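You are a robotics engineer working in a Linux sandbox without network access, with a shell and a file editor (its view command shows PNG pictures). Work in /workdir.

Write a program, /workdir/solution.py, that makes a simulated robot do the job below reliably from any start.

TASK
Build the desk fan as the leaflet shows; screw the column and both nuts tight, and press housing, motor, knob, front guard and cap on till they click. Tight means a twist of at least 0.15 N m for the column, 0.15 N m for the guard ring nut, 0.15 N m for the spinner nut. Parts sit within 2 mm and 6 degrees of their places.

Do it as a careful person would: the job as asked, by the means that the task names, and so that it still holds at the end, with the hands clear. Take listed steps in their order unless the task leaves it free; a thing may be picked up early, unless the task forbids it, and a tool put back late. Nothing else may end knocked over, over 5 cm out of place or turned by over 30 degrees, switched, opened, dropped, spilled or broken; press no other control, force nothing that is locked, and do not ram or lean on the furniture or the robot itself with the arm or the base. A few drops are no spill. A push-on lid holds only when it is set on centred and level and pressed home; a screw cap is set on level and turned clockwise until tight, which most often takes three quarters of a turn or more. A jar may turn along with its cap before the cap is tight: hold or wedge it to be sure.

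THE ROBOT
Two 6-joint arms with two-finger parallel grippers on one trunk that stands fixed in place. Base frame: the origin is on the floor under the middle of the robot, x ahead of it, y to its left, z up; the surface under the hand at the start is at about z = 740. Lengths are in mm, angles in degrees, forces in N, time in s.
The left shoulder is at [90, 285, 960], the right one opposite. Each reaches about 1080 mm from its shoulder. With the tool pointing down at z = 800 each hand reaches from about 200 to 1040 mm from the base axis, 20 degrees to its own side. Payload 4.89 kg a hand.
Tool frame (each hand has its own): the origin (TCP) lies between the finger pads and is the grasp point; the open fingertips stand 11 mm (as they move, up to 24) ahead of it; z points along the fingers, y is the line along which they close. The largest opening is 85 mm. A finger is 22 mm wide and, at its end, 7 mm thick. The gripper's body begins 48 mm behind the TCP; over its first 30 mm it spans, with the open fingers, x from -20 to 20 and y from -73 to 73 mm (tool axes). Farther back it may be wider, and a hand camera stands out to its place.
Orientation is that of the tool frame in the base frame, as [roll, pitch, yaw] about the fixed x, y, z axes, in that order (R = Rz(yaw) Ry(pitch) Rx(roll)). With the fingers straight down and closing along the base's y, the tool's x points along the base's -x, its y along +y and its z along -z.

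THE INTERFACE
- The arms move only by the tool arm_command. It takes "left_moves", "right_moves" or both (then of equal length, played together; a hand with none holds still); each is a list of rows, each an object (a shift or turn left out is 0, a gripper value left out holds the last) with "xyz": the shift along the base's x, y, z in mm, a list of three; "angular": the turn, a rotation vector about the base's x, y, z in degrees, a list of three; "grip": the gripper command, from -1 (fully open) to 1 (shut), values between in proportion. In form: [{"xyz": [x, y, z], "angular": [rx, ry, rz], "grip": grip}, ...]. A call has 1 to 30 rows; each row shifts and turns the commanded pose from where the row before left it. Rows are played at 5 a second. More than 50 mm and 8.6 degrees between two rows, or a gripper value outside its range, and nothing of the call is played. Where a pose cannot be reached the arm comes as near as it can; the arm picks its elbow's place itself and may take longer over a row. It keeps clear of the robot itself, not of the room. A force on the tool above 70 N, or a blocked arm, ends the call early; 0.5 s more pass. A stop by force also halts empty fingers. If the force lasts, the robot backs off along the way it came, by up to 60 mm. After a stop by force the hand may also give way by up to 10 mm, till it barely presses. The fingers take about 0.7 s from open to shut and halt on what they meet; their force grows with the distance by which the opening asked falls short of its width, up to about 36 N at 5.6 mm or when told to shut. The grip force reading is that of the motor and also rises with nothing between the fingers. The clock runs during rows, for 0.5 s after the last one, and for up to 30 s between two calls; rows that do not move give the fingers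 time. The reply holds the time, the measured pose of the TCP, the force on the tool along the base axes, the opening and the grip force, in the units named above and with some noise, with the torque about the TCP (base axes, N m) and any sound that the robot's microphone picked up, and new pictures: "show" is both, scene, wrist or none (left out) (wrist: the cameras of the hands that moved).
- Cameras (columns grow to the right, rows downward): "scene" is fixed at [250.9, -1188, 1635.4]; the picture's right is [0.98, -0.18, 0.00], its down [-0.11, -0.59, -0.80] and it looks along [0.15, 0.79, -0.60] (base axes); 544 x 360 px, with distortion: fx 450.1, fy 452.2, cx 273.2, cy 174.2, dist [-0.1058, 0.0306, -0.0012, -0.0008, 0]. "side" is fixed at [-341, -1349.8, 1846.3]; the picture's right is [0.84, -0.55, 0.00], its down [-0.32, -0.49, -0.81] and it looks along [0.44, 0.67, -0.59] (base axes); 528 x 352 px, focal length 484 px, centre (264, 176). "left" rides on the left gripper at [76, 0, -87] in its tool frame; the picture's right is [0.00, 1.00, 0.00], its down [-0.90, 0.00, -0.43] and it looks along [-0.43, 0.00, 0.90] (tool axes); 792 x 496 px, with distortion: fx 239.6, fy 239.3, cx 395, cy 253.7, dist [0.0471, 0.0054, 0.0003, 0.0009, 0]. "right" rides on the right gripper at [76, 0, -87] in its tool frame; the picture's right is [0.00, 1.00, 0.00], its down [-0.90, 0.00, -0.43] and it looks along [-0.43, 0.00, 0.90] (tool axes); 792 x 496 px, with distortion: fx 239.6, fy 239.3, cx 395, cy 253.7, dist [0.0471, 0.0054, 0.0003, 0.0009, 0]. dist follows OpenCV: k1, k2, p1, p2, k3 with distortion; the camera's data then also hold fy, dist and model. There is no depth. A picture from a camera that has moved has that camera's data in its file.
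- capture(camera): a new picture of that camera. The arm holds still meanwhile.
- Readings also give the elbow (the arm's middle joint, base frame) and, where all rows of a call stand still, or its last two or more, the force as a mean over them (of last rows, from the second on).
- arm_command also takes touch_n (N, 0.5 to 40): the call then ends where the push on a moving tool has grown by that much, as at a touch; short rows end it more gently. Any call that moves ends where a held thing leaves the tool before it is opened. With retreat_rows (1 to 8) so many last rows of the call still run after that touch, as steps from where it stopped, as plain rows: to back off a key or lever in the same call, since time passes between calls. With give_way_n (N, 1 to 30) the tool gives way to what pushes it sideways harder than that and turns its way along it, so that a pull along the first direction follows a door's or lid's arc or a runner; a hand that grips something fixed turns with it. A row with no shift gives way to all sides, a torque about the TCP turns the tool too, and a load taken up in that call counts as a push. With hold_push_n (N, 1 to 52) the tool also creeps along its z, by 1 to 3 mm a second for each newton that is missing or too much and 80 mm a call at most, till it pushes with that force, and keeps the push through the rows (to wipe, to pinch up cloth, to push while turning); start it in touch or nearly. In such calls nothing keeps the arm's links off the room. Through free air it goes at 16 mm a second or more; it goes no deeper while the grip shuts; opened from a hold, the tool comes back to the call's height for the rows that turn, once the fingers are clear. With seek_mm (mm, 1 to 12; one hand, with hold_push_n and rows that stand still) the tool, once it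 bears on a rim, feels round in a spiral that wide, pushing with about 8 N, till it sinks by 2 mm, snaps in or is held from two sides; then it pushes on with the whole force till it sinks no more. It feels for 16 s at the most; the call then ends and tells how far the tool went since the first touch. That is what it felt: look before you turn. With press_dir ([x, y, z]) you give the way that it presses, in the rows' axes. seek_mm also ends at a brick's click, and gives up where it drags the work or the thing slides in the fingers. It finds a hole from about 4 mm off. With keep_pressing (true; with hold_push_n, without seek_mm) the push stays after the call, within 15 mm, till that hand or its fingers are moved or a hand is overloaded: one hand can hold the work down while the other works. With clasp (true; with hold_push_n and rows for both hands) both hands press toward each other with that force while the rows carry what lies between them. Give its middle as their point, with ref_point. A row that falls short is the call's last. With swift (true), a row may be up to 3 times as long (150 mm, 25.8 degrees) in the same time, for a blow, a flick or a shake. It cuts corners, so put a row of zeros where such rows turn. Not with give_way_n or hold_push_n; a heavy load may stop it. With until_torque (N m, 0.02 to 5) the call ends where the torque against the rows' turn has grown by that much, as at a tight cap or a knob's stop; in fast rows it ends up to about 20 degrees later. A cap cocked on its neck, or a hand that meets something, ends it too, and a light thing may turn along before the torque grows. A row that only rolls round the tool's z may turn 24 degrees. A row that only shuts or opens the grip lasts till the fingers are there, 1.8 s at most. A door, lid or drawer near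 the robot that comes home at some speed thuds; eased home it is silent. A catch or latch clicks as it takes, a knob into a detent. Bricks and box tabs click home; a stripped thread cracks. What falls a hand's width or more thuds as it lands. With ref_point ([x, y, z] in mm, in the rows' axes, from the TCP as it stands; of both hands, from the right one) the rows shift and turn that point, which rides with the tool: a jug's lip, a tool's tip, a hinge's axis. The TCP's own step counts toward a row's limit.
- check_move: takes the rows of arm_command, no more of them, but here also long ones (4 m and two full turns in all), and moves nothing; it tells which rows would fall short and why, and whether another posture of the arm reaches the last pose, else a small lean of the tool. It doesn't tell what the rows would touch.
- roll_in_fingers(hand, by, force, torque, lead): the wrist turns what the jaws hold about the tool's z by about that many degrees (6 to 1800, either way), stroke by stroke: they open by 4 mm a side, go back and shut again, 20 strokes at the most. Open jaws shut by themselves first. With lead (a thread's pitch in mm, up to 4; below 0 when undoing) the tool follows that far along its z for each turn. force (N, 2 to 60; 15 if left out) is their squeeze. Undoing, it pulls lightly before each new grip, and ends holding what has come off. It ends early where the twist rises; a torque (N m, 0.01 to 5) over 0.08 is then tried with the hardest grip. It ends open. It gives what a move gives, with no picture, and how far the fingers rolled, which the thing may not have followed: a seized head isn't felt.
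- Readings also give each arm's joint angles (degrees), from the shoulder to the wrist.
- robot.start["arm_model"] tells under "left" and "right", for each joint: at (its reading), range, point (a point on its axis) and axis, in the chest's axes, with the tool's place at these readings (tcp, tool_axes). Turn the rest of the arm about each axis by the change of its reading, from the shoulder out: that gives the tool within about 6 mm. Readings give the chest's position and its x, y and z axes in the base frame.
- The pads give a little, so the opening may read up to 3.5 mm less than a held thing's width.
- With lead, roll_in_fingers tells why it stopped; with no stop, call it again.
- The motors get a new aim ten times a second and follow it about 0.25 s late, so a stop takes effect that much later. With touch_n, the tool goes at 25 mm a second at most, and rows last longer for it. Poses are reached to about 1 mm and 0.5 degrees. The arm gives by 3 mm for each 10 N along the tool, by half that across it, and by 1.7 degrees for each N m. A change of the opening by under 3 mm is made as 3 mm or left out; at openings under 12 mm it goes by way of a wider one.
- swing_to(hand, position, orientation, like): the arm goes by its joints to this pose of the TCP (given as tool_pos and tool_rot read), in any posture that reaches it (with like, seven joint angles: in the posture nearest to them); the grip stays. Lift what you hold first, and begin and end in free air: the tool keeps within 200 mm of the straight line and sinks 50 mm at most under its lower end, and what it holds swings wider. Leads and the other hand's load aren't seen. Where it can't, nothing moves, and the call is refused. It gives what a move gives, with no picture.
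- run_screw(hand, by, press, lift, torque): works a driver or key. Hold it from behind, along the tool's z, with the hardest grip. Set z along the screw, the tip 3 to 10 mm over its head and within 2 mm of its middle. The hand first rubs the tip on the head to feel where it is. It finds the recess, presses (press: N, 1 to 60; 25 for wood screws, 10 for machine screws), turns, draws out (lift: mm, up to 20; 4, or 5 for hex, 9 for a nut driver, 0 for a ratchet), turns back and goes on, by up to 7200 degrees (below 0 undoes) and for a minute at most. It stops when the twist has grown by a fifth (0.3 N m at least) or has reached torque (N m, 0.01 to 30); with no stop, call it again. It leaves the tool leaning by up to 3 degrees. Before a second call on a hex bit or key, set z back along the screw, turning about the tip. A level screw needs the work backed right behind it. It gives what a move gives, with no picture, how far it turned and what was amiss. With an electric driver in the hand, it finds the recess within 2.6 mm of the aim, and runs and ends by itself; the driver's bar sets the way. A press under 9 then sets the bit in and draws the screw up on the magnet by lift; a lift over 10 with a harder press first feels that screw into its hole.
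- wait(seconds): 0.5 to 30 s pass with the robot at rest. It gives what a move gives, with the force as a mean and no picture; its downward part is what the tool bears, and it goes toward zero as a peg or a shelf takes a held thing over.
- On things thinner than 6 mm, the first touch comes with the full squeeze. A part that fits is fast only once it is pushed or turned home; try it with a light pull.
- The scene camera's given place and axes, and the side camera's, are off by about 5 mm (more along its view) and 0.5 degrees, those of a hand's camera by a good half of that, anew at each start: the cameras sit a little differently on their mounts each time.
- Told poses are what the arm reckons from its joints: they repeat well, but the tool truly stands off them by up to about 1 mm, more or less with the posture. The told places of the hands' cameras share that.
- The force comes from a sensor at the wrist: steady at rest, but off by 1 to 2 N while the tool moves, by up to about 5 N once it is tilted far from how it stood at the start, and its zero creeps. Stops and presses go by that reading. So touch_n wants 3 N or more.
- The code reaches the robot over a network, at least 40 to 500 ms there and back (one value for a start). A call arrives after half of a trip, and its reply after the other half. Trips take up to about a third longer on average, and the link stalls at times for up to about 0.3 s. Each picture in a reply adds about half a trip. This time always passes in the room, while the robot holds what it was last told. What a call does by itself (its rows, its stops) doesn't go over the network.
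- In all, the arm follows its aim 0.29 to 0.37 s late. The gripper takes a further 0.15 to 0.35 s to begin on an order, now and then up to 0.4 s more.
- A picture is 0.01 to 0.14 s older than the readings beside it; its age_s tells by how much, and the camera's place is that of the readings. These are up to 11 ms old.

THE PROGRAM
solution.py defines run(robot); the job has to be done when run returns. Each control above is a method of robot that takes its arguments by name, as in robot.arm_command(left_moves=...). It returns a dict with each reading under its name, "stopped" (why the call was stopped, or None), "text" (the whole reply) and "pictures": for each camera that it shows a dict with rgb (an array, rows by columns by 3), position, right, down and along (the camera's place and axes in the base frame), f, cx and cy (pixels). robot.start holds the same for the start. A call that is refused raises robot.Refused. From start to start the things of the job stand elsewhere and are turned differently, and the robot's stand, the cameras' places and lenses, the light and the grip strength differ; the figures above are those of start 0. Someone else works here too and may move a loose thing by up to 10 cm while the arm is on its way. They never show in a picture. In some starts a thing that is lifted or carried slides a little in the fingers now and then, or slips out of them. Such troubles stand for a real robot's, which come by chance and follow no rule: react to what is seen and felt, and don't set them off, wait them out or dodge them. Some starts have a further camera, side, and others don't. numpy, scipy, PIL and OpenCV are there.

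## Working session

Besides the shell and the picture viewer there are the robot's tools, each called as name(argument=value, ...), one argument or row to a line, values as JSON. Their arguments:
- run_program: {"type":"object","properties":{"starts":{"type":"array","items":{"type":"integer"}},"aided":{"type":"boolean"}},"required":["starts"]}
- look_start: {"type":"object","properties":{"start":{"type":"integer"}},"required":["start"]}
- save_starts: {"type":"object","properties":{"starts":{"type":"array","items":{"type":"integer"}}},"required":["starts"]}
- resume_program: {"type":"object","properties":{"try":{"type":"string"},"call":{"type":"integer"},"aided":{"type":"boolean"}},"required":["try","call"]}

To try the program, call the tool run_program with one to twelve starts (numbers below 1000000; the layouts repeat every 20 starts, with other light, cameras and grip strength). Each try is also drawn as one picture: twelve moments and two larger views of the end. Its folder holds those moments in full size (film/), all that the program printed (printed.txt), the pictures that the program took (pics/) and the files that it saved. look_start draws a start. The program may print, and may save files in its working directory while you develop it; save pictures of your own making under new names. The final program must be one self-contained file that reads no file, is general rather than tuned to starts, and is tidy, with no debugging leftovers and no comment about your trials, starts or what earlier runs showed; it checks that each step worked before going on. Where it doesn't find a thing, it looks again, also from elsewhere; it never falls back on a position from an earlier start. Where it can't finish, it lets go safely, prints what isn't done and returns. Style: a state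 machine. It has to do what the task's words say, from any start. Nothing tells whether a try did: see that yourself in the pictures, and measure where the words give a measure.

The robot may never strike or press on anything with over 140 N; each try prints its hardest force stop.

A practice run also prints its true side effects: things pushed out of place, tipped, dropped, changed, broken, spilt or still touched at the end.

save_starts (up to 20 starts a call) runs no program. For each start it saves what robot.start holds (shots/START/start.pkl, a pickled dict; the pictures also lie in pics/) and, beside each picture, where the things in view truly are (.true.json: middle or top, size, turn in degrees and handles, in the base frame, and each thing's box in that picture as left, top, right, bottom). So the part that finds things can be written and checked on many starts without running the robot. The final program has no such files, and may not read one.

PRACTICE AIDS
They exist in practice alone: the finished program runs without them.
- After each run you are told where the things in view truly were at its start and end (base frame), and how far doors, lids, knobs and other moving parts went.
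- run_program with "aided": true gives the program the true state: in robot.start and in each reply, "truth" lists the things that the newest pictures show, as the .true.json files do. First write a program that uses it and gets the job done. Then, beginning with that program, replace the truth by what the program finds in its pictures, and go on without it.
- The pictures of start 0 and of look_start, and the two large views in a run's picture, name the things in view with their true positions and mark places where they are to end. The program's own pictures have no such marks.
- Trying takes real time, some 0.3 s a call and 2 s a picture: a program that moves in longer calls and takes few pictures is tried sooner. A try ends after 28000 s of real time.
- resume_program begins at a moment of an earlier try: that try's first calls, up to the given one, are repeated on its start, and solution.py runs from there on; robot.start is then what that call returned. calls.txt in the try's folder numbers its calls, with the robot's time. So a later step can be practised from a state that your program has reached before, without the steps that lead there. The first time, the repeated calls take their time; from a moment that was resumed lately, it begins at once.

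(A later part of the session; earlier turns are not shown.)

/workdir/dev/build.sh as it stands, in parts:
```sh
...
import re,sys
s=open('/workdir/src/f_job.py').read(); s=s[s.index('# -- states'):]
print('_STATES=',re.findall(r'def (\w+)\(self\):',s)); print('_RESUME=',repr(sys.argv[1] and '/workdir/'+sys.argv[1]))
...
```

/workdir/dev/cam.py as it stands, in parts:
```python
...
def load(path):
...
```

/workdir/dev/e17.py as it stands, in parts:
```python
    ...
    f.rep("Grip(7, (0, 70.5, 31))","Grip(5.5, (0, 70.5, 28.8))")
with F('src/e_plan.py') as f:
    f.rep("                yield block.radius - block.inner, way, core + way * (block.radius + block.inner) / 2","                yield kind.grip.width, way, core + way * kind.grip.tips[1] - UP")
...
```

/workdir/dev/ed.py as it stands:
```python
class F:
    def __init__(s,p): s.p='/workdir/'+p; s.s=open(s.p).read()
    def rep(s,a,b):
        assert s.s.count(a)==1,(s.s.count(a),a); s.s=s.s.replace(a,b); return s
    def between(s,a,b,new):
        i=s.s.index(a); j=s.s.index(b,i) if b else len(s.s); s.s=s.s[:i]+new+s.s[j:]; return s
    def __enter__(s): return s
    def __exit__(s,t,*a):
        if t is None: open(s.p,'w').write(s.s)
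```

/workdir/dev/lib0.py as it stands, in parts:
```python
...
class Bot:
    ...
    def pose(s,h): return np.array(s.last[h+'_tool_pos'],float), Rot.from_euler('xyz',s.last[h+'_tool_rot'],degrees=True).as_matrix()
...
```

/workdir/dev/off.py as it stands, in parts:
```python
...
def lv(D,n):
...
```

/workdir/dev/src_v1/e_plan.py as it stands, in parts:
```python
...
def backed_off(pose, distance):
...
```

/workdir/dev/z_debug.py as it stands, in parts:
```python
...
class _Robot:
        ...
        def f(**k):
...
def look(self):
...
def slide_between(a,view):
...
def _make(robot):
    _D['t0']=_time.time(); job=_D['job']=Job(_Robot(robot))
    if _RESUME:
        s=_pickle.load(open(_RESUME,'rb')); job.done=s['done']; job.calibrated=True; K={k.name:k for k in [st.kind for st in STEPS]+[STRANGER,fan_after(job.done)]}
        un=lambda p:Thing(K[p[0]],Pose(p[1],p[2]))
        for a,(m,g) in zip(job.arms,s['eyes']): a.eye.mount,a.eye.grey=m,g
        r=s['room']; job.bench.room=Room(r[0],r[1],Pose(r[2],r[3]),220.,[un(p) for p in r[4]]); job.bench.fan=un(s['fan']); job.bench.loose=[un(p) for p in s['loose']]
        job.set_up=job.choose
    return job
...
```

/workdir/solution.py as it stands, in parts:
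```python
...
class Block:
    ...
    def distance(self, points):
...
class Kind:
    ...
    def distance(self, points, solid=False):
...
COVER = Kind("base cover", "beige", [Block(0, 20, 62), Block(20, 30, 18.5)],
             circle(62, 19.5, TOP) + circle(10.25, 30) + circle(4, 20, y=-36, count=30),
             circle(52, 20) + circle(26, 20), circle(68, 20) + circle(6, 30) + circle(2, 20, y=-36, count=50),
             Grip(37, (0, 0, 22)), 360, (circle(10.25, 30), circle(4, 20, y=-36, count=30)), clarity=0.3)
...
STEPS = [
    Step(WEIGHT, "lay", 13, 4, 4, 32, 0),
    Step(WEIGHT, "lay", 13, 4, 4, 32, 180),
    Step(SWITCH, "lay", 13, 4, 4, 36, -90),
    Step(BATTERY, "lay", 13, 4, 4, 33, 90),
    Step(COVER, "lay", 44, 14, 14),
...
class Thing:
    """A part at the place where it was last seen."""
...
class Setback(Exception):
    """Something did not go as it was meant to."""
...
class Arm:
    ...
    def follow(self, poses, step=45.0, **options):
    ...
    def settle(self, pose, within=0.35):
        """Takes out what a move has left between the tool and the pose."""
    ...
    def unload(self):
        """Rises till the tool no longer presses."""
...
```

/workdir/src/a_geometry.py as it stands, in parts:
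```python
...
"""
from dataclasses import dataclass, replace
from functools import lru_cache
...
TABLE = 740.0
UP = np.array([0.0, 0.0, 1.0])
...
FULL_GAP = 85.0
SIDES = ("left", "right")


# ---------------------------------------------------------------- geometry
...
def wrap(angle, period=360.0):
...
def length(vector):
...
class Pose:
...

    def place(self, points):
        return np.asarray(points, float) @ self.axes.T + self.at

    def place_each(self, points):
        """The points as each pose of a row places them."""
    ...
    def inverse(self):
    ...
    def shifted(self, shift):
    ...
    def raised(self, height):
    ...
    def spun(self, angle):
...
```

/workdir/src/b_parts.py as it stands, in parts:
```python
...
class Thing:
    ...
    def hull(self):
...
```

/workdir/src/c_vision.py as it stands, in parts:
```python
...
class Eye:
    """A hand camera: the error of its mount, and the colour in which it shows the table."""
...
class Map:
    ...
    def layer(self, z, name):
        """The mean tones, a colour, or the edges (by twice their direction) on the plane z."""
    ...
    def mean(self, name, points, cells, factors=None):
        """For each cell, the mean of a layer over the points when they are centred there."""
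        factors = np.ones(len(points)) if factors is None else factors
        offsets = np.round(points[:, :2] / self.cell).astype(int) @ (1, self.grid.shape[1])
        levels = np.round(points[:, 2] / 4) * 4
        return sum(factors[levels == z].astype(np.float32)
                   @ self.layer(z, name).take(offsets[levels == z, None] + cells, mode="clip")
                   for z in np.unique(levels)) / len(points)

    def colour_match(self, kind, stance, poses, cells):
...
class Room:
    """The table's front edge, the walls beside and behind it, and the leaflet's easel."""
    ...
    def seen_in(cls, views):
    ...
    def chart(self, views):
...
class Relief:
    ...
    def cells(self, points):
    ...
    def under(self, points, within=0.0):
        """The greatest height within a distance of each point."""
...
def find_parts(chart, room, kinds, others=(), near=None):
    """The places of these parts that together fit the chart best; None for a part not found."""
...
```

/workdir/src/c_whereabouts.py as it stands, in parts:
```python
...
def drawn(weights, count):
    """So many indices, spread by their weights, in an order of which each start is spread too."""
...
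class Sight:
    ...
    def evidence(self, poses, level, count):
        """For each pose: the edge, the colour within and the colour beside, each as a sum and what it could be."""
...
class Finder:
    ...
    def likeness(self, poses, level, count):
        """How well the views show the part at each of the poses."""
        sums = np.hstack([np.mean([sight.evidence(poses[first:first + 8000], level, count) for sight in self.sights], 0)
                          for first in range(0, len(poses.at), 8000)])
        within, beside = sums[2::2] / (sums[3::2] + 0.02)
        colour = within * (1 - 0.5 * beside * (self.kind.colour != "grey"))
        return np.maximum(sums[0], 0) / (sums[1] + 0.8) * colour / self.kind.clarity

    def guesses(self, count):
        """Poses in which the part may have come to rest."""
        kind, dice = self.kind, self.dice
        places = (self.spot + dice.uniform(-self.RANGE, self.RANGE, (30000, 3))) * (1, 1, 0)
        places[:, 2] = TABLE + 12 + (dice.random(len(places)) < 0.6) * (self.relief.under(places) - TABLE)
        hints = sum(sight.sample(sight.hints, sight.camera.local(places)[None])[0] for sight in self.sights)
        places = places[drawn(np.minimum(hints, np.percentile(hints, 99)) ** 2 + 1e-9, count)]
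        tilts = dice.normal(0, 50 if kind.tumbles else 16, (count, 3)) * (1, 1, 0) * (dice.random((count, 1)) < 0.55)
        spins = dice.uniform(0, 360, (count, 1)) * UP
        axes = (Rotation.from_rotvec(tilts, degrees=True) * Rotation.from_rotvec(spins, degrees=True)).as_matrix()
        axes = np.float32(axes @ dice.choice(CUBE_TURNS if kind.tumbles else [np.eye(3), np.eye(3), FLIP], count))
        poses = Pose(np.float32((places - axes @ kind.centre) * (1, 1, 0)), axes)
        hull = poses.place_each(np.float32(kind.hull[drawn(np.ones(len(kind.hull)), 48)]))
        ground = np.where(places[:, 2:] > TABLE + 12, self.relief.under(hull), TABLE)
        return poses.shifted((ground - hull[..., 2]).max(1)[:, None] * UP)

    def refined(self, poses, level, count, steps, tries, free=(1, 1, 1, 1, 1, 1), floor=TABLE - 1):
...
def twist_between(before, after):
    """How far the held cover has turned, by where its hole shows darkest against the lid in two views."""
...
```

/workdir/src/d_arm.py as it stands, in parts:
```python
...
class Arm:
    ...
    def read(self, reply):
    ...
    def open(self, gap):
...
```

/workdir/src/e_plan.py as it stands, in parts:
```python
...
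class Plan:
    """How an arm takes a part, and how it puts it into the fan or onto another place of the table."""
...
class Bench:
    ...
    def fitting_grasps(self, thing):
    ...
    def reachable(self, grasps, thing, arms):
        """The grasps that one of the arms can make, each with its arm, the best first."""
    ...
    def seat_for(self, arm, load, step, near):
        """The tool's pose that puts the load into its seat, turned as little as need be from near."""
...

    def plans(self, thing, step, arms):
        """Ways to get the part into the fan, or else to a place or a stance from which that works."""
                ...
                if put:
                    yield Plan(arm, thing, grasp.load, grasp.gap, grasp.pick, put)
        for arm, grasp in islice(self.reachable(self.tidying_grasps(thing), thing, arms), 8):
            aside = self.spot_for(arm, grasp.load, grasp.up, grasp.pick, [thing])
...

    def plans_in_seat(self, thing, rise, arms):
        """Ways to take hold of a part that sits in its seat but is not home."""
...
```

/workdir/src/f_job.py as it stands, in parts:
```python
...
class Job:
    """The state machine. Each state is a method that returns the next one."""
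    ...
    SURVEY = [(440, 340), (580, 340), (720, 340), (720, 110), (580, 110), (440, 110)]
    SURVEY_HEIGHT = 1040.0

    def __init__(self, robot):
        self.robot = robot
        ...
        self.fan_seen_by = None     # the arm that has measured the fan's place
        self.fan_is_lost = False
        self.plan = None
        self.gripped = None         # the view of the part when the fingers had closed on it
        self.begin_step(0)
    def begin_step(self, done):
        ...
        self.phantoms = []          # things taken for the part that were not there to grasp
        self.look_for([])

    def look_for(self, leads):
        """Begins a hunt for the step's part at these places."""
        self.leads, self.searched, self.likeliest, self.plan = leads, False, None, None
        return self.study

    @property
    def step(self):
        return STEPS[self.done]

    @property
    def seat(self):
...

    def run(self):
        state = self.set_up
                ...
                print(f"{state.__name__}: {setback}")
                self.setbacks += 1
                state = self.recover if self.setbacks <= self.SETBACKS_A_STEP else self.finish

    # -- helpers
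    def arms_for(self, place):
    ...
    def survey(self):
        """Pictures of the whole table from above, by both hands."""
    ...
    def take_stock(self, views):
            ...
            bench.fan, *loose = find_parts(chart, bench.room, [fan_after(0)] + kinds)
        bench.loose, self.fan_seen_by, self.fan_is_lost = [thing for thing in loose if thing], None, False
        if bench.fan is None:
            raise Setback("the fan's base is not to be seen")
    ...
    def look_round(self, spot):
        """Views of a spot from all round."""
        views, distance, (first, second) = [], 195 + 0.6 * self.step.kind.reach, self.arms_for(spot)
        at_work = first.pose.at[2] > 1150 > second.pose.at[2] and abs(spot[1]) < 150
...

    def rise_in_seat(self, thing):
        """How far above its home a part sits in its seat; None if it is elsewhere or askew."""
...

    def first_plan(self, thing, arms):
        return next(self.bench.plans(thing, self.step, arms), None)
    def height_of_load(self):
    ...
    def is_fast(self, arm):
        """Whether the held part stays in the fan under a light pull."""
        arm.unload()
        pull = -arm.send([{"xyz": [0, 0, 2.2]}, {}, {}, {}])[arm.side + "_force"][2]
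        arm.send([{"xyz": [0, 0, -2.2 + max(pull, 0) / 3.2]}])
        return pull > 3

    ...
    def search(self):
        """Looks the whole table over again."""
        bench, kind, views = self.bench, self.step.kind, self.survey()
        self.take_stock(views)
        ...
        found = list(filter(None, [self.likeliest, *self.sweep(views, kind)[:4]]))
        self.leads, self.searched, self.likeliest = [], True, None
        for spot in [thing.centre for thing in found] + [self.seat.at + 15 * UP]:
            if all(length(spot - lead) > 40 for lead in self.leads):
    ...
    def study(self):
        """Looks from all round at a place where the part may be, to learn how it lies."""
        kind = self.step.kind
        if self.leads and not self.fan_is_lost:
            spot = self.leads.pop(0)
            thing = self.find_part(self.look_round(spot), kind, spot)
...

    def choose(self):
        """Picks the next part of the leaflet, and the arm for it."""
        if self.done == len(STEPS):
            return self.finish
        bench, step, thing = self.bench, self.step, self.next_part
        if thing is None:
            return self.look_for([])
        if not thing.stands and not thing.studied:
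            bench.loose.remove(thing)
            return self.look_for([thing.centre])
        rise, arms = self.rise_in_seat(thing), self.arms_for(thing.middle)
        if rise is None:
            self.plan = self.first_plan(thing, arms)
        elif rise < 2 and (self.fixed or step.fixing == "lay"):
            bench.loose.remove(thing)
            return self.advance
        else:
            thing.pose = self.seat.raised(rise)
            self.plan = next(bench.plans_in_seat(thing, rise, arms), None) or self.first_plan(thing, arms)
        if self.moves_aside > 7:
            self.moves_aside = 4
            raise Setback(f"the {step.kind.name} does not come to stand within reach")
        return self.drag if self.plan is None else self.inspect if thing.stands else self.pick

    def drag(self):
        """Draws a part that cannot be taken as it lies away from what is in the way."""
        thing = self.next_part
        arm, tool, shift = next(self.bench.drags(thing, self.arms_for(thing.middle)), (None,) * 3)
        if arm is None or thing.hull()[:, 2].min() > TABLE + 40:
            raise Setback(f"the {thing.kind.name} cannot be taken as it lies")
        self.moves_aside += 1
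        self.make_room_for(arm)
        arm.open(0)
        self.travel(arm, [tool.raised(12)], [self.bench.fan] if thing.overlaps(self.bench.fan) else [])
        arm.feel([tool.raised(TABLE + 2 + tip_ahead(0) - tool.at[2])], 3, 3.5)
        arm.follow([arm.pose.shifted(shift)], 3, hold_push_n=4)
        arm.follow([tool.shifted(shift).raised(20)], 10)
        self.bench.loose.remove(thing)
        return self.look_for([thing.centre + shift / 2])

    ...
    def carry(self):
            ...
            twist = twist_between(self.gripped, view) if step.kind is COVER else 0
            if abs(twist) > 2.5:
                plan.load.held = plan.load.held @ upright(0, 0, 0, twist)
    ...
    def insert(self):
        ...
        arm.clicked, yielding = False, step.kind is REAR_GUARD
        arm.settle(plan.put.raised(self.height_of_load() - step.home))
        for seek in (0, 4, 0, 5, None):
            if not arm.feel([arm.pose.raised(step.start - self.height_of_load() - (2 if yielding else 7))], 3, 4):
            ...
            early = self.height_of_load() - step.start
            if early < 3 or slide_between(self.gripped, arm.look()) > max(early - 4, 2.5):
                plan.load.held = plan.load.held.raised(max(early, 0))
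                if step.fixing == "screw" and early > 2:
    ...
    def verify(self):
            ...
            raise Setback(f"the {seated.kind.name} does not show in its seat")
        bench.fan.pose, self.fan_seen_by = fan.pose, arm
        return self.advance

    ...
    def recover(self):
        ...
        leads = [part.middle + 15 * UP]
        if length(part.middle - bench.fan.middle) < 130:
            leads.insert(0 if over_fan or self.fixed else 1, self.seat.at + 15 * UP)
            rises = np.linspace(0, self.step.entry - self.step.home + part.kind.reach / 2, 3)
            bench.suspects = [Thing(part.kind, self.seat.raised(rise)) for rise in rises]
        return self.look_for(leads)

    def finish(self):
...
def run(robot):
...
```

```bash
cd /workdir/dev; cat > t.py <<'E'
from off import *
import faulthandler,resource; faulthandler.dump_traceback_later(100,exit=True)
D='/workdir/runs/036_start23'
V=[lv(D,n) for n in range(1,13)]; E={h:Eye() for h in SIDES}
for v in V: v.eye=E[v.d['side']]
room=Room.seen_in(V)
for h,n in (('right',18),('left',24)): E[h].grey=lv(D,n).eye.grey
E['right'].mount=np.array([-0.89, 1.77, -2.12, -0.28, -0.19, -0.2]); E['left'].mount=np.array([3.12, 2.83, -0.15, 0.36, 0.04, 0.04])
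t=time.time(); F=find_parts(room.chart(V),room,KINDS); print(time.time()-t,[(f.kind.name[-5:],round(f.score,2)) for f in F],resource.getrusage(0).ru_maxrss/1e3)
E
python3 t.py 2>&1 | tail -30; cat ../runs/036_start23/printed.txt; grep -h "\] choose" ../runs/036*/log.txt | grep "^\[0\]" | cut -c1-40; free -m
```

```text
5.219595670700073 [('fan', 0.43), ('eight', 0.83), ('eight', 0.79), ('witch', 0.19), (' pack', 0.64), ('cover', 0.35), (' knob', 0.58), ('olumn', 0.47), ('using', 0.81), ('motor', 0.6), ('guard', 0.73), ('g nut', 0.65), ('eller', 0.5), ('r nut', 0.71), ('guard', 0.67), ('b cap', 0.75)] 819.912
[0] choose c57 t120 real 325 
[0] choose c57 t126 real 161 
[0] choose c57 t136 real 159 
[0] choose c57 t120 real 168 
[0] choose c57 t118 real 316 
[0] choose c57 t124 real 369 
[0] choose c101 t221 real 246 
[0] choose c100 t206 real 249 
[0] choose c57 t120 real 334 
               total        used        free      shared  buff/cache   available
Mem:            3984         497        2648          13        1089        3487
Swap:              0           0           0
```

```bash
cd /workdir/dev; python3 - <<'E'
from ed import F
with F('src/c_vision.py') as f:
    f.rep('''        return sum(factors[levels == z].astype(np.float32)
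                   @ self.layer(z, name).take(offsets[levels == z, None] + cells, mode="clip")
                   for z in np.unique(levels)) / len(points)
''','''        sums = np.zeros(len(cells), np.float32)
        for z, first in product(np.unique(levels), range(0, len(cells), BATCH)):
            batch = slice(first, first + BATCH)
            values = self.layer(z, name).take(offsets[levels == z, None] + cells[batch], mode="clip")
            sums[batch] += np.float32(factors[levels == z]) @ values
        return sums / len(points)
''')
with F('src/a_geometry.py') as f:
    f.rep('''SIDES = ("left", "right")
''','''SIDES = ("left", "right")
BATCH = 4000                # so many places or poses are worked on at a time
''')
with F('src/c_whereabouts.py') as f:
    f.rep('''        sums = np.hstack([np.mean([sight.evidence(poses[first:first + 8000], level, count) for sight in self.sights], 0)
                          for first in range(0, len(poses.at), 8000)])''','''        sums = np.hstack([np.mean([sight.evidence(batch, level, count) for sight in self.sights], 0)
                          for batch in poses.batches()])''')
    f.rep('''        hull = poses.place_each(np.float32(kind.hull[drawn(np.ones(len(kind.hull)), 48)]))
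        ground = np.where(places[:, 2:] > TABLE + 12, self.relief.under(hull), TABLE)
        return poses.shifted((ground - hull[..., 2]).max(1)[:, None] * UP)
''','''        hull, rests = np.float32(kind.hull[drawn(np.ones(len(kind.hull)), 48)]), []
        for points in (batch.place_each(hull) for batch in poses.batches()):
            rests.append(np.c_[TABLE - points[..., 2].min(1), (self.relief.under(points) - points[..., 2]).max(1)])
        on_table, on_things = np.vstack(rests).T
        return poses.shifted(np.where(places[:, 2] > TABLE + 12, on_things, on_table)[:, None] * UP)
''')
with F('src/a_geometry.py') as f:
    f.rep('''    def place(self, points):''','''    def batches(self):
        return (self[first:first + BATCH] for first in range(0, len(self.at), BATCH))

    def place(self, points):''')
E
python3 t.py
```

```text
import rss 83 max 82 traced [0, 0] t 0.5
views rss 152 max 152 traced [56, 62] t 0.7
room rss 166 max 192 traced [61, 98] t 1.0
parts rss 319 max 319 traced [209, 224] t 6.4
98 114 8.779
del rss 231 max 319 traced [61, 209] t 6.4
finder rss 231 max 319 traced [108, 127] t 6.7
find rss 243 max 319 traced [110, 128] t 12.3
```

```bash
cd /workdir; grep -A22 "^\[4\] choose" runs/036_start29/log.txt | cut -c1-230; grep -A14 "^\[5\] insert" runs/036_start29/log.txt | cut -c1-200
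```

```text
[4] choose c150 t330 real 441 now [([566.0, -20.0, 755.0], 0)]
[4] inspect c150 t330 real 441 
      c151 l 1x {} p[548.0, -57.3, 824.2] r[-179.9, 0.1, 64.0] F[0.0, 0.1, 0.1] T[-0.01, 0.0, 0.0] g52.6
    v047 locate base cover ok at [828.8, 126.3] yaw 67.4 moved 1.5 sup 0.87 sight 0.89 col 1.00/0.06 err [0.8, -0.7, 0.0] tyaw 66.0 tilt 0 foot 740.0
[4] pick c153 t336 real 444 left base cover tilt 0 aside None
      c155 l 5x {'touch_n': 5} p[828.7, 126.5, 784.4] r[180.0, 0.0, 52.1] F[0.2, -0.2, -0.1] T[0.01, 0.05, -0.01] g52.6
      c156 l 1x {} p[828.7, 126.5, 784.4] r[-179.9, 0.0, 52.1] F[0.3, -0.5, 0.2] T[0.05, 0.04, -0.01] g36.7
[4] carry c157 t342 real 448 
      c159 l 5x {'touch_n': 5} p[581.9, 8.6, 834.0] r[179.7, 0.2, 138.8] F[0.1, -0.3, -0.4] T[0.01, 0.02, -0.01] g36.7
    v049 slide -1.2 gap 36.7 err [-0.9, 0.6, 0.5] tyaw 153.0 tilt 0 foot 789.0
    twist -0.25
[4] insert c160 t348 real 452 
      c165 l 15x {'touch_n': 4} p[582.5, 8.8, 804.2] r[180.0, -0.1, 138.5] F[0.3, -1.1, -1.9] T[0.12, 0.06, 0.0] g35.1 stopped in row 13 (left hand): the force on the tool changed by as much as was asked; the commanded pose now li
    v050 slide -0.0 gap 35.1 err [0.5, -0.3, 0.5] tyaw 161.0 tilt 3 foot 757.0
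      c167 l 4x {'hold_push_n': 8} p[582.4, 9.2, 798.4] r[179.8, 0.2, 138.5] F[-1.0, 0.1, 3.6] T[-0.02, -0.13, 0.02] g35.1
      c169 l 3x {'touch_n': 4} p[582.3, 9.2, 798.3] r[179.8, 0.3, 138.5] F[-0.2, -0.1, 1.1] T[0.01, -0.06, 0.01] g35.1 stopped in row 3 (left hand): the force on the tool changed by as much as was asked; the commanded pose now lie
[4] release c169 t362 real 461 h 13.9 (start 14 home 14)
      c170 l 1x {} p[582.4, 9.1, 798.3] r[179.8, -0.2, 138.5] F[-0.2, -0.6, 0.3] T[0.07, -0.04, 0.02] g47.2
[4] verify c171 t364 real 462 
    v051 locate fan ok at [582.8, 8.9] yaw 161.7 moved 0.6 sup 0.88 sight 0.82 col 1.00/0.08 err [0.8, -0.1, 0.0] tyaw 153.0 tilt 0 foot 740.0
[4] advance c173 t367 real 464 
[5] choose c173 t367 real 464 now [([582.0, 9.0, 769.0], 0)]
[5] inspect c173 t367 real 466 
[5] insert c208 t441 real 507 
      c210 r 7x {'touch_n': 4} p[595.1, 42.0, 804.9] r[179.7, -0.1, 71.7] F[1.0, -0.5, 2.1] T[-0.08, 0.0, 0.0] g21.4 stopped in row 7 (right hand): the force on the tool changed by as much as was aske
[5] press c210 t445 real 510 h 35.5 (start 35.5 home 34)
      c211 r 6x {'hold_push_n': 18} p[596.6, 41.0, 802.2] r[179.2, -0.3, 71.7] F[3.0, -2.5, 17.2] T[-0.15, -0.14, -0.02] g21.4 heard: snap
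[5] release c211 t446 real 512 h 32.8 (start 35.5 home 34)
      c215 r 1x {} p[594.8, 41.6, 802.9] r[-180.0, -0.2, 71.6] F[-0.4, 0.1, 0.1] T[-0.01, -0.05, 0.0] g32.4
[5] verify c216 t453 real 517 
    v062 locate fan ok at [581.6, 8.4] yaw 156.5 moved 1.3 sup 0.97 sight 0.76 col 1.00/0.00 err [0.6, -1.6, 0.0] tyaw 154.0 tilt 0 foot 740.0
[5] advance c218 t456 real 519 
[6] choose c218 t456 real 519 now [([596.0, 42.0, 782.0], 1)]
[6] study c218 t456 real 519 
      c219 l 1x {} p[429.0, 368.6, 1200.0] r[-179.9, -0.3, 180.0] F[-0.3, -0.1, 0.8] T[0.02, -0.04, 0.01] g85.0
    case_067 column 5 views spot [754.0, 372.0, 754.0] FOUND [755.0, 371.0, 754.0] t90 score 0.94 err [0.1, -0.3, -0.4] tyaw -110.0 tilt 90 foot 740.0
[6] choose c230 t484 real 536 now [([596.0, 42.0, 782.0], 1)]
[6] pick c230 t484 real 537 left column tilt 38 aside ([760.0, 360.0, 740.0], 0)
```

```bash
cd /workdir/dev; cat > t.py <<'E'
from off import *
import re
A=[];B=[]
for d in sorted(glob.glob('/workdir/runs/03[0126]*')):
    L=open(d+'/log.txt').read().split('\n'); yaw=None; st=None; ref=None
    for i,l in enumerate(L):
        m=re.match(r'\[(\d+)\] (\w+)',l)
        if m: st=(int(m[1]),m[2])
        m=re.search(r'v(\d+) locate fan ok at .* yaw ([-\d.]+) .*tyaw ([-\d.]+)',l)
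        if m:
            if st==(4,'verify'):
                t=json.load(open(f'{d}/v{m[1]}.json'))['truth']; A.append((round(wrap(float(m[2])-yaw),1),wrap(t['base cover'][0]['yaw']-t['desk fan base'][0]['yaw']),t['speed switch'][0]['tilt']))
            yaw=float(m[2])
        m=re.search(r'v(\d+) slide .*tyaw ([-\d.]+)',l)
        if m and st==(4,'carry') and ref is None: ref=int(m[1])-1
        if m and st==(4,'insert'):
            a,b=lv(d,ref),lv(d,int(m[1])); t=b.d['truth']; B.append((d[-11:],twist_between(a,b),wrap(t['base cover'][0]['yaw']-t['desk fan base'][0]['yaw'])))
print(A);print(B)
E
python3 t.py | sed 's/np.float64//g'
```

```text
[(-1.3, 0.0, 0), (0.5, 1.0, 0), (0.4, -1.0, 0), (2.3, 0.0, 0), (-1.3, -1.0, 0), (-1.0, 0.0, 0), (-1.3, 0.0, 0), (-0.3, 0.0, 0), (0.1, 0.0, 0), (-1.5, 0.0, 0), (-0.7, 0.0, 0), (-0.3, 0.0, 0), (1.5, 0.0, 0), (-0.1, 0.0, 0), (-1.3, -1.0, 0), (-0.4, 0.0, 0), (1.0, -2.0, 0), (0.0, 0.0, 0), (1.0, 0.0, 0), (0.1, 0.0, 0), (0.1, 0.0, 0), (1.4, 0.0, 0), (-0.8, 0.0, 0), (1.5, 0.0, 0), (8.0, 8.0, 7)]
[('031_start12', (1.25), 0.0), ('031_start17', (0.25), 0.0), ('031_start18', (0.25), 0.0), ('036_start22', (-0.25), 0.0), ('036_start29', (8.25), 8.0)]
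```

```bash
cd /workdir/dev; python3 - <<'E'
from ed import F
with F('src/a_geometry.py') as f:
    f.rep("from dataclasses import","from copy import copy\nfrom dataclasses import")
with F('src/e_plan.py') as f:
    f.between('''    def plans(self, thing''','''        for arm, grasp in islice(self.reachable(self.tidying''','''    def fitting_plans(self, thing, step, arms):
        """Ways to get the standing part into the fan."""
        for arm, grasp in self.reachable(self.fitting_grasps(thing), thing, arms):
            put = self.seat_for(arm, grasp.load, step, grasp.pick)
            if put:
                yield Plan(arm, thing, grasp.load, grasp.gap, grasp.pick, put)

    def in_the_way(self, thing, step):
        """A loose part beside the fan but for which the standing part could be fitted, or None."""
        seat, trial = self.fan.pose.place(step.seat(step.home).at), copy(self)
        near = [other for other in self.loose if other is not thing and other.distance(seat) < 90]
        for other in near and [None, *sorted(near, key=lambda other: other.distance(seat))]:
            trial.loose = [kept for kept in trial.loose if kept is not other]
            if any(trial.fitting_plans(thing, step, self.arms)):
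                return other
        return None

    def plans(self, thing, step, arms):
        """Ways to get the part into the fan, or else to a better place or stance."""
        if thing.stands and thing.kind is step.kind:
            yield from self.fitting_plans(thing, step, arms)
''')
    f.between('''    def plans_in_seat''',None,'''    def plans_in_seat(self, thing, seat, arms):
        """Ways to take hold of a part that sits in its seat but is not home."""
        for arm, grasp in self.reachable(self.fitting_grasps(thing), thing, arms):
            put = seat @ grasp.load.held.inverse()
            yield Plan(arm, thing, grasp.load, grasp.gap, grasp.pick, put, in_seat=True)


''')
with F('src/f_job.py') as f:
    f.rep('''        self.fan_is_lost = False
        self.plan = None
''','''        self.fan_is_lost = self.stock_is_stale = False
        self.chosen = None          # the part that is to be taken next
''')
    f.between('''        self.look_for([])

    def look_for''','''    @property
    def step''','''        self.look_for([])

    def look_for(self, leads, other=None):
        """Begins a hunt at these places for the step's part, or for one of another kind."""
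        self.leads, self.other, self.searched, self.likeliest, self.plan = leads, other, False, None, None
        return self.study

''')
    f.between('''    @property
    def next_part''','''    def run(self):''','''    @property
    def sought(self):
        return self.other or self.step.kind

''')
    f.rep('''                self.setbacks += 1
''','''                self.setbacks += 1
                self.stock_is_stale |= self.setbacks % 2 == 0
''')
    f.rep('''        bench.loose, self.fan_seen_by, self.fan_is_lost = [thing for thing in loose if thing], None, False
''','''        bench.loose, self.fan_seen_by = list(filter(None, loose)), None
        self.fan_is_lost = self.stock_is_stale = False
''')
    f.rep("195 + 0.6 * self.step.kind.reach","195 + 0.6 * self.sought.reach")
    f.between('''    def rise_in_seat''','''    def first_plan''','''    def twist_in_seat(self, thing):
        return wrap(thing.yaw - Thing(thing.kind, self.seat).yaw, thing.kind.period) if thing.kind.period else 0.0

    def rise_in_seat(self, thing):
        """How far above its home the step's part sits in its seat; None if it is elsewhere or askew."""
        step, offset = self.step, thing.centre - self.seat.place(thing.kind.centre)
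        slack = 2 if self.fixed and step.fixing != "lay" else 1
        inside = thing.kind is step.kind and length(offset[:2]) < 3 * slack and offset[2] < step.entry - step.home
        return offset[2] if inside and thing.tilt < 9 * slack and abs(self.twist_in_seat(thing)) < 12 else None

''')
    f.rep('''        arm.unload()
        arm.open(arm.load.width + 14)
        arm.follow([backed_off(arm.pose, 50)], 20)
        return self.look_for([aside.centre])''','''        arm.unload()
        arm.open(arm.load.width + 14)
        arm.follow([backed_off(arm.pose, 50)], 20)
        return self.look_for([aside.centre], aside.kind)''')
    f.rep("bench, kind, views = self.bench, self.step.kind, self.survey()","bench, kind, views = self.bench, self.sought, self.survey()")
    f.rep('''        self.leads, self.searched, self.likeliest = [], True, None
''','''        self.searched, self.likeliest = True, None
''')
    f.rep('''        kind = self.step.kind
        if self.leads and not self.fan_is_lost:
''','''        kind = self.sought
        if self.leads and not (self.fan_is_lost or self.stock_is_stale):
''')
    f.between('''    def choose(self):''','''        arm, tool, shift = next''','''    def choose(self):
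        """Picks the next part of the leaflet, or first one that is in its way."""
        if self.done == len(STEPS):
            return self.finish
        bench = self.bench
        thing = next((thing for thing in bench.loose if thing.kind is self.step.kind), None)
        if thing is None:
            return self.look_for([])
        thing = self.chosen = thing.stands and bench.in_the_way(thing, self.step) or thing
        if thing.stands or thing.studied:
            return self.prepare
        bench.loose.remove(thing)
        return self.look_for([thing.centre], thing.kind)

    def prepare(self):
        """Works out which arm takes the chosen part, and how."""
        bench, step, thing = self.bench, self.step, self.chosen
        rise, twist, arms = self.rise_in_seat(thing), self.twist_in_seat(thing), self.arms_for(thing.middle)
        is_home = rise is not None and rise < 2 and (step.kind is not COVER or abs(twist) < self.TWIST)
        if is_home and (self.fixed or step.fixing == "lay"):
            bench.loose.remove(thing)
            return self.advance
        if self.moves_aside > 7:
            self.moves_aside = 4
            raise Setback(f"the {thing.kind.name} does not come to stand within reach")
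        self.plan = None
        if rise is not None:
            thing.pose = self.seat.raised(rise).spun(twist)
            self.plan = next(bench.plans_in_seat(thing, self.seat, arms), None)
        self.plan = self.plan or self.first_plan(thing, arms)
        return self.drag if self.plan is None else self.inspect if thing.stands else self.pick

    def drag(self):
        """Draws a part that cannot be taken as it lies away from what is in the way."""
        thing = self.chosen
''')
    f.rep("return self.look_for([thing.centre + shift / 2])","return self.look_for([thing.centre + shift / 2], thing.kind)")
    f.rep('''    SURVEY_HEIGHT = 1040.0
''','''    SURVEY_HEIGHT = 1040.0
    TWIST = 3.0                     # how far the cover may be turned against the base
''')
    f.rep("if abs(twist) > 2.5:","if abs(twist) > 0.8 * self.TWIST:")
    f.rep('''        arm.settle(plan.put.raised(self.height_of_load() - step.home))
''','''        start = plan.put.raised(self.height_of_load() - step.home)
        if plan.in_seat:
            arm.follow([start])
        arm.settle(start)
''')
    f.rep('''            if early < 3 or slide_between(self.gripped, arm.look()) > max(early - 4, 2.5):
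''','''            view = arm.look() if early > 3 else None
            if view and step.kind is COVER and abs(twist_between(self.gripped, view)) > self.TWIST:
                raise Setback("the cover has turned in the fingers")
            if view is None or slide_between(self.gripped, view) > max(early - 4, 2.5):
''')
    f.rep('''        bench.fan.pose, self.fan_seen_by = fan.pose, arm
''','''        if seated.kind is COVER and abs(wrap(fan.yaw - bench.fan.yaw)) > self.TWIST:
            raise Setback("the cover sits turned against the base")
        bench.fan.pose, self.fan_seen_by = fan.pose, arm
''')
    f.rep('''        if length(part.middle - bench.fan.middle) < 130:
''','''        if length(part.middle - bench.fan.middle) < 130 and part.kind is self.step.kind:
''')
    f.rep("        return self.look_for(leads)\n","        return self.look_for(leads, part.kind)\n")
E
grep -n "plan.put\|fan.yaw\|fan.pose" ../src/f_job.py | head -40; sed -i 's/_RESUME:/_RESUME:/' z_debug.py; ./build.sh runs/036_start28/state_128.pkl; cat >> ../solution.py <<'E'
_adv=Job.advance
def advance(self):
    r=_adv(self); return r if self.done<8 else self.finish
Job.advance=advance
E
```

```text
41:        return self.bench.fan.pose @ self.step.seat(self.step.home)
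353:            self.bench.fan, self.fan_seen_by = self.examine_fan(arm, yaw_of(self.plan.put)), arm
394:            plan.put = self.bench.seat_for(arm, plan.load, step, plan.put)
395:            if plan.put is None:
397:            self.travel(arm, [plan.put.raised(step.entry - step.home + 5)], [self.bench.fan])
403:            fit = fit_outline([view], fan.kind.outline, fan.pose)
404:            if fan_checked or fit.in_sight < 0.1 or (fit.support > 0.5 and length(fit.pose.at - fan.pose.at) < 2.5):
406:            found, fan_checked = self.examine_fan(arm, yaw_of(plan.put)), True
417:        start = plan.put.raised(self.height_of_load() - step.home)
496:            fan, view = self.examine(arm, Thing(fan_after(self.done + 1), bench.fan.pose), yaw_of(arm.pose))
500:                or fit_outline([view], fan.kind.outline, fan.pose, (1.5,)).support < 0.68):
502:        if seated.kind is COVER and abs(wrap(fan.yaw - bench.fan.yaw)) > self.TWIST:
504:        bench.fan.pose, self.fan_seen_by = fan.pose, arm
508:        self.bench.fan = Thing(fan_after(self.done + 1), self.bench.fan.pose)
```

resume_program(
  try="036_start28",
  call=128,
  aided=true,
)

```text
start 28: the program ran to its end; ended at 804 s after 263 calls; force stops 0; side effects: none; picture: runs/037_start28/film.png
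truly, at the start (base frame, mm): desk fan base middle [745.0, 35.0, 769.0], turned -90.0 degrees; ballast weight middle [628.0, 190.0, 751.0], turned -100.0 degrees; ballast weight middle [640.0, 138.0, 751.0], turned -94.0 degrees; battery pack middle [651.0, 338.0, 751.0], turned 93.0 degrees; speed switch middle [567.0, 149.0, 759.0], turned -32.0 degrees; base cover middle [810.0, 196.0, 755.0], turned -97.0 degrees; rear guard middle [789.0, 388.0, 760.0], turned 177.0 degrees; propeller middle [832.0, -143.0, 752.0], turned 117.0 degrees; column middle [652.0, 399.0, 773.0], turned -91.0 degrees; speed knob middle [845.0, 64.0, 747.0], turned -97.0 degrees; motor housing middle [621.0, 26.0, 770.0], turned 116.0 degrees; desk fan motor middle [688.0, -166.0, 778.0], turned -90.0 degrees; guard ring nut middle [661.0, -261.0, 746.0], turned -66.0 degrees; spinner nut middle [600.0, -350.0, 749.0], turned -61.0 degrees; front guard middle [802.0, -322.0, 767.0], turned -78.0 degrees; hub cap middle [870.0, -7.0, 747.0], turned -142.0 degrees
truly, at the end (base frame, mm): desk fan base middle [683.0, -35.0, 769.0], turned -88.0 degrees; ballast weight middle [682.0, -2.0, 755.0], turned -88.0 degrees; ballast weight middle [684.0, -66.0, 755.0], turned 92.0 degrees; battery pack middle [716.0, -33.0, 755.0], turned 92.0 degrees; speed switch middle [646.0, -35.0, 763.0], turned 92.0 degrees; base cover middle [683.0, -35.0, 769.0], turned -88.0 degrees; rear guard middle [789.0, 388.0, 760.0], turned 177.0 degrees; propeller middle [832.0, -143.0, 752.0], turned 117.0 degrees; column middle [683.0, -35.0, 817.0], turned 133.0 degrees; speed knob middle [646.0, -35.0, 782.0], turned -110.0 degrees; motor housing middle [683.0, -35.0, 869.0], turned 112.0 degrees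; desk fan motor middle [688.0, -166.0, 778.0], turned -90.0 degrees; guard ring nut middle [661.0, -261.0, 746.0], turned -66.0 degrees; spinner nut middle [600.0, -350.0, 749.0], turned -61.0 degrees; front guard middle [802.0, -322.0, 767.0], turned -78.0 degrees; hub cap middle [870.0, -7.0, 747.0], turned -142.0 degrees
carry: the column slipped out of the fingers
not fitted: motor, rear guard, guard ring nut, propeller, spinner nut, front guard, hub cap
```

```bash
cd /workdir && ls -la . src dev && wc -l src/*.py && cat dev/build.sh && ls runs | tail -20
```

```text
.:
total 160
drwxr-xr-x   9 agent agent   4096 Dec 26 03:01 .
drwxr-xr-x  22 root  root    4096 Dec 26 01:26 ..
drwxr-xr-x   2 agent agent   4096 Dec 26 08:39 __pycache__
drwxr-xr-x   3 agent agent   4096 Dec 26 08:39 dev
drwxr-xr-x   2 agent agent   4096 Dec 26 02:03 pics
drwxr-xr-x 102 agent agent   4096 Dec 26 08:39 runs
drwxr-xr-x  22 agent agent   4096 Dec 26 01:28 shots
-rw-r--r--   1 agent agent 123152 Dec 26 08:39 solution.py
drwxr-xr-x   2 agent agent   4096 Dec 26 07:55 src
drwxr-xr-x   3 agent agent   4096 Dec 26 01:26 start0

dev:
total 260
drwxr-xr-x 3 agent agent 4096 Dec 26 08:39 .
drwxr-xr-x 9 agent agent 4096 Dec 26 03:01 ..
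-rwxr-xr-x 1 agent agent  431 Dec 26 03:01 build.sh
-rw-r--r-- 1 agent agent 1425 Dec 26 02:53 c.py
-rw-r--r-- 1 agent agent 3194 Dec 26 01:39 cam.py
-rw-r--r-- 1 agent agent  352 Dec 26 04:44 cs.py
-rwxr-xr-x 1 agent agent  500 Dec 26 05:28 ctx.sh
-rw-r--r-- 1 agent agent  841 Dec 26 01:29 e1.py
-rw-r--r-- 1 agent agent  833 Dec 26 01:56 e10.py
-rw-r--r-- 1 agent agent  369 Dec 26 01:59 e11.py
-rw-r--r-- 1 agent agent  497 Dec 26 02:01 e12.py
-rw-r--r-- 1 agent agent  706 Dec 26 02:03 e13.py
-rw-r--r-- 1 agent agent  719 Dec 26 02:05 e14.py
-rw-r--r-- 1 agent agent  550 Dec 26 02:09 e15.py
-rw-r--r-- 1 agent agent  819 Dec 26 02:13 e16.py
-rw-r--r-- 1 agent agent  735 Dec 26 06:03 e17.py
-rw-r--r-- 1 agent agent 1494 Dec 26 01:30 e2.py
-rw-r--r-- 1 agent agent 1645 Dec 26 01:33 e3.py
-rw-r--r-- 1 agent agent 2125 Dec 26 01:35 e4.py
-rw-r--r-- 1 agent agent 1469 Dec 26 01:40 e5.py
-rw-r--r-- 1 agent agent 2123 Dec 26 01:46 e6.py
-rw-r--r-- 1 agent agent 1984 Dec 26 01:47 e7.py
-rw-r--r-- 1 agent agent 1975 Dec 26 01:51 e8.py
-rw-r--r-- 1 agent agent  509 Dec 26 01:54 e9.py
-rw-r--r-- 1 agent agent  399 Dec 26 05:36 ed.py
-rw-r--r-- 1 agent agent 2237 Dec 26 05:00 fp.py
-rw-r--r-- 1 agent agent  609 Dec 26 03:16 fv.py
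-rw-r--r-- 1 agent agent 2809 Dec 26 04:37 h_drops.py
-rw-r--r-- 1 agent agent 1137 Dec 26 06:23 h_inj.py
-rw-r--r-- 1 agent agent 1232 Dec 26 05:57 h_rg.py
-rw-r--r-- 1 agent agent  871 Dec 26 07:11 h_seat.py
-rw-r--r-- 1 agent agent  875 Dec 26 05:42 hs.py
-rw-r--r-- 1 agent agent  332 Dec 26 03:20 ih.py
-rw-r--r-- 1 agent agent  451 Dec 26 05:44 ih2.py
-rwxr-xr-x 1 agent agent  147 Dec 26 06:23 inj.sh
-rw-r--r-- 1 agent agent 1290 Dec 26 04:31 kd.py
-rw-r--r-- 1 agent agent 3643 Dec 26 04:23 kin.py
-rw-r--r-- 1 agent agent 1413 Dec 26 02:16 lay.py
-rwxr-xr-x 1 agent agent  347 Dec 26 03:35 lg.sh
-rw-r--r-- 1 agent agent 1966 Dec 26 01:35 lib0.py
-rw-r--r-- 1 agent agent 1859 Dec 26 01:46 lib1.py
-rw-r--r-- 1 agent agent 2644 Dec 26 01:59 lib2.py
-rw-r--r-- 1 agent agent  592 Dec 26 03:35 lt.py
-rw-r--r-- 1 agent agent 3336 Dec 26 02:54 m2.py
-rw-r--r-- 1 agent agent 1320 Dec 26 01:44 meas.py
-rw-r--r-- 1 agent agent  375 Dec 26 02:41 mos.py
-rw-r--r-- 1 agent agent 3170 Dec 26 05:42 off.py
-rw-r--r-- 1 agent agent  307 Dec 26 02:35 p.py
-rw-r--r-- 1 agent agent 1765 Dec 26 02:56 pl.py
-rw-r--r-- 1 agent agent 2304 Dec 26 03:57 rb.py
-rw-r--r-- 1 agent agent  399 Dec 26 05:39 rg.py
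-rw-r--r-- 1 agent agent 2445 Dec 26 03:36 rl.py
-rw-r--r-- 1 agent agent 1075 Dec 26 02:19 s1.py
-rw-r--r-- 1 agent agent  566 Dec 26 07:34 seat.py
-rw-r--r-- 1 agent agent 1402 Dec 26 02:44 sheet.py
-rw-r--r-- 1 agent agent 1238 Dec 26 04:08 sl.py
-rw-r--r-- 1 agent agent 1181 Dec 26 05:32 slides.py
drwxr-xr-x 2 agent agent 4096 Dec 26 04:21 src_v1
-rw-r--r-- 1 agent agent 1583 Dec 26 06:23 st.py
-rwxr-xr-x 1 agent agent  315 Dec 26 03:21 sum.sh
-rw-r--r-- 1 agent agent  613 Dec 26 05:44 sv.py
-rw-r--r-- 1 agent agent  961 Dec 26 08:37 t.py
-rw-r--r-- 1 agent agent 1112 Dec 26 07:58 t2.py
-rw-r--r-- 1 agent agent 6380 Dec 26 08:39 z_debug.py

src:
total 132
drwxr-xr-x 2 agent agent  4096 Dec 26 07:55 .
drwxr-xr-x 9 agent agent  4096 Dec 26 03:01 ..
-rw-r--r-- 1 agent agent  3061 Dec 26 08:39 a_geometry.py
-rw-r--r-- 1 agent agent 16343 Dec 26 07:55 b_parts.py
-rw-r--r-- 1 agent agent 23681 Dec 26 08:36 c_vision.py
-rw-r--r-- 1 agent agent 14923 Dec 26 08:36 c_whereabouts.py
-rw-r--r-- 1 agent agent  9886 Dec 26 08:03 d_arm.py
-rw-r--r-- 1 agent agent 21121 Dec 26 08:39 e_plan.py
-rw-r--r-- 1 agent agent 27376 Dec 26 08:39 f_job.py
   108 src/a_geometry.py
   343 src/b_parts.py
   453 src/c_vision.py
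   244 src/c_whereabouts.py
   209 src/d_arm.py
   361 src/e_plan.py
   566 src/f_job.py
  2284 total
#!/bin/bash
# build.sh [final | state.pkl]
cd /workdir; cat src/[a-y]_*.py > solution.py
if [ "$1" != final ]; then
  python3 - "$1" <<'P' >> solution.py
import re,sys
s=open('/workdir/src/f_job.py').read(); s=s[s.index('# -- states'):]
print('_STATES=',re.findall(r'def (\w+)\(self\):',s)); print('_RESUME=',repr(sys.argv[1] and '/workdir/'+sys.argv[1]))
P
  cat dev/z_debug.py >> solution.py
fi
python3 -m py_compile solution.py
031_start6
031_start7
031_start8
032_start1
032_start10
032_start3
033_start7
034_start7
035_start7
036_start20
036_start21
036_start22
036_start23
036_start24
036_start25
036_start26
036_start27
036_start28
036_start29
037_start28
```

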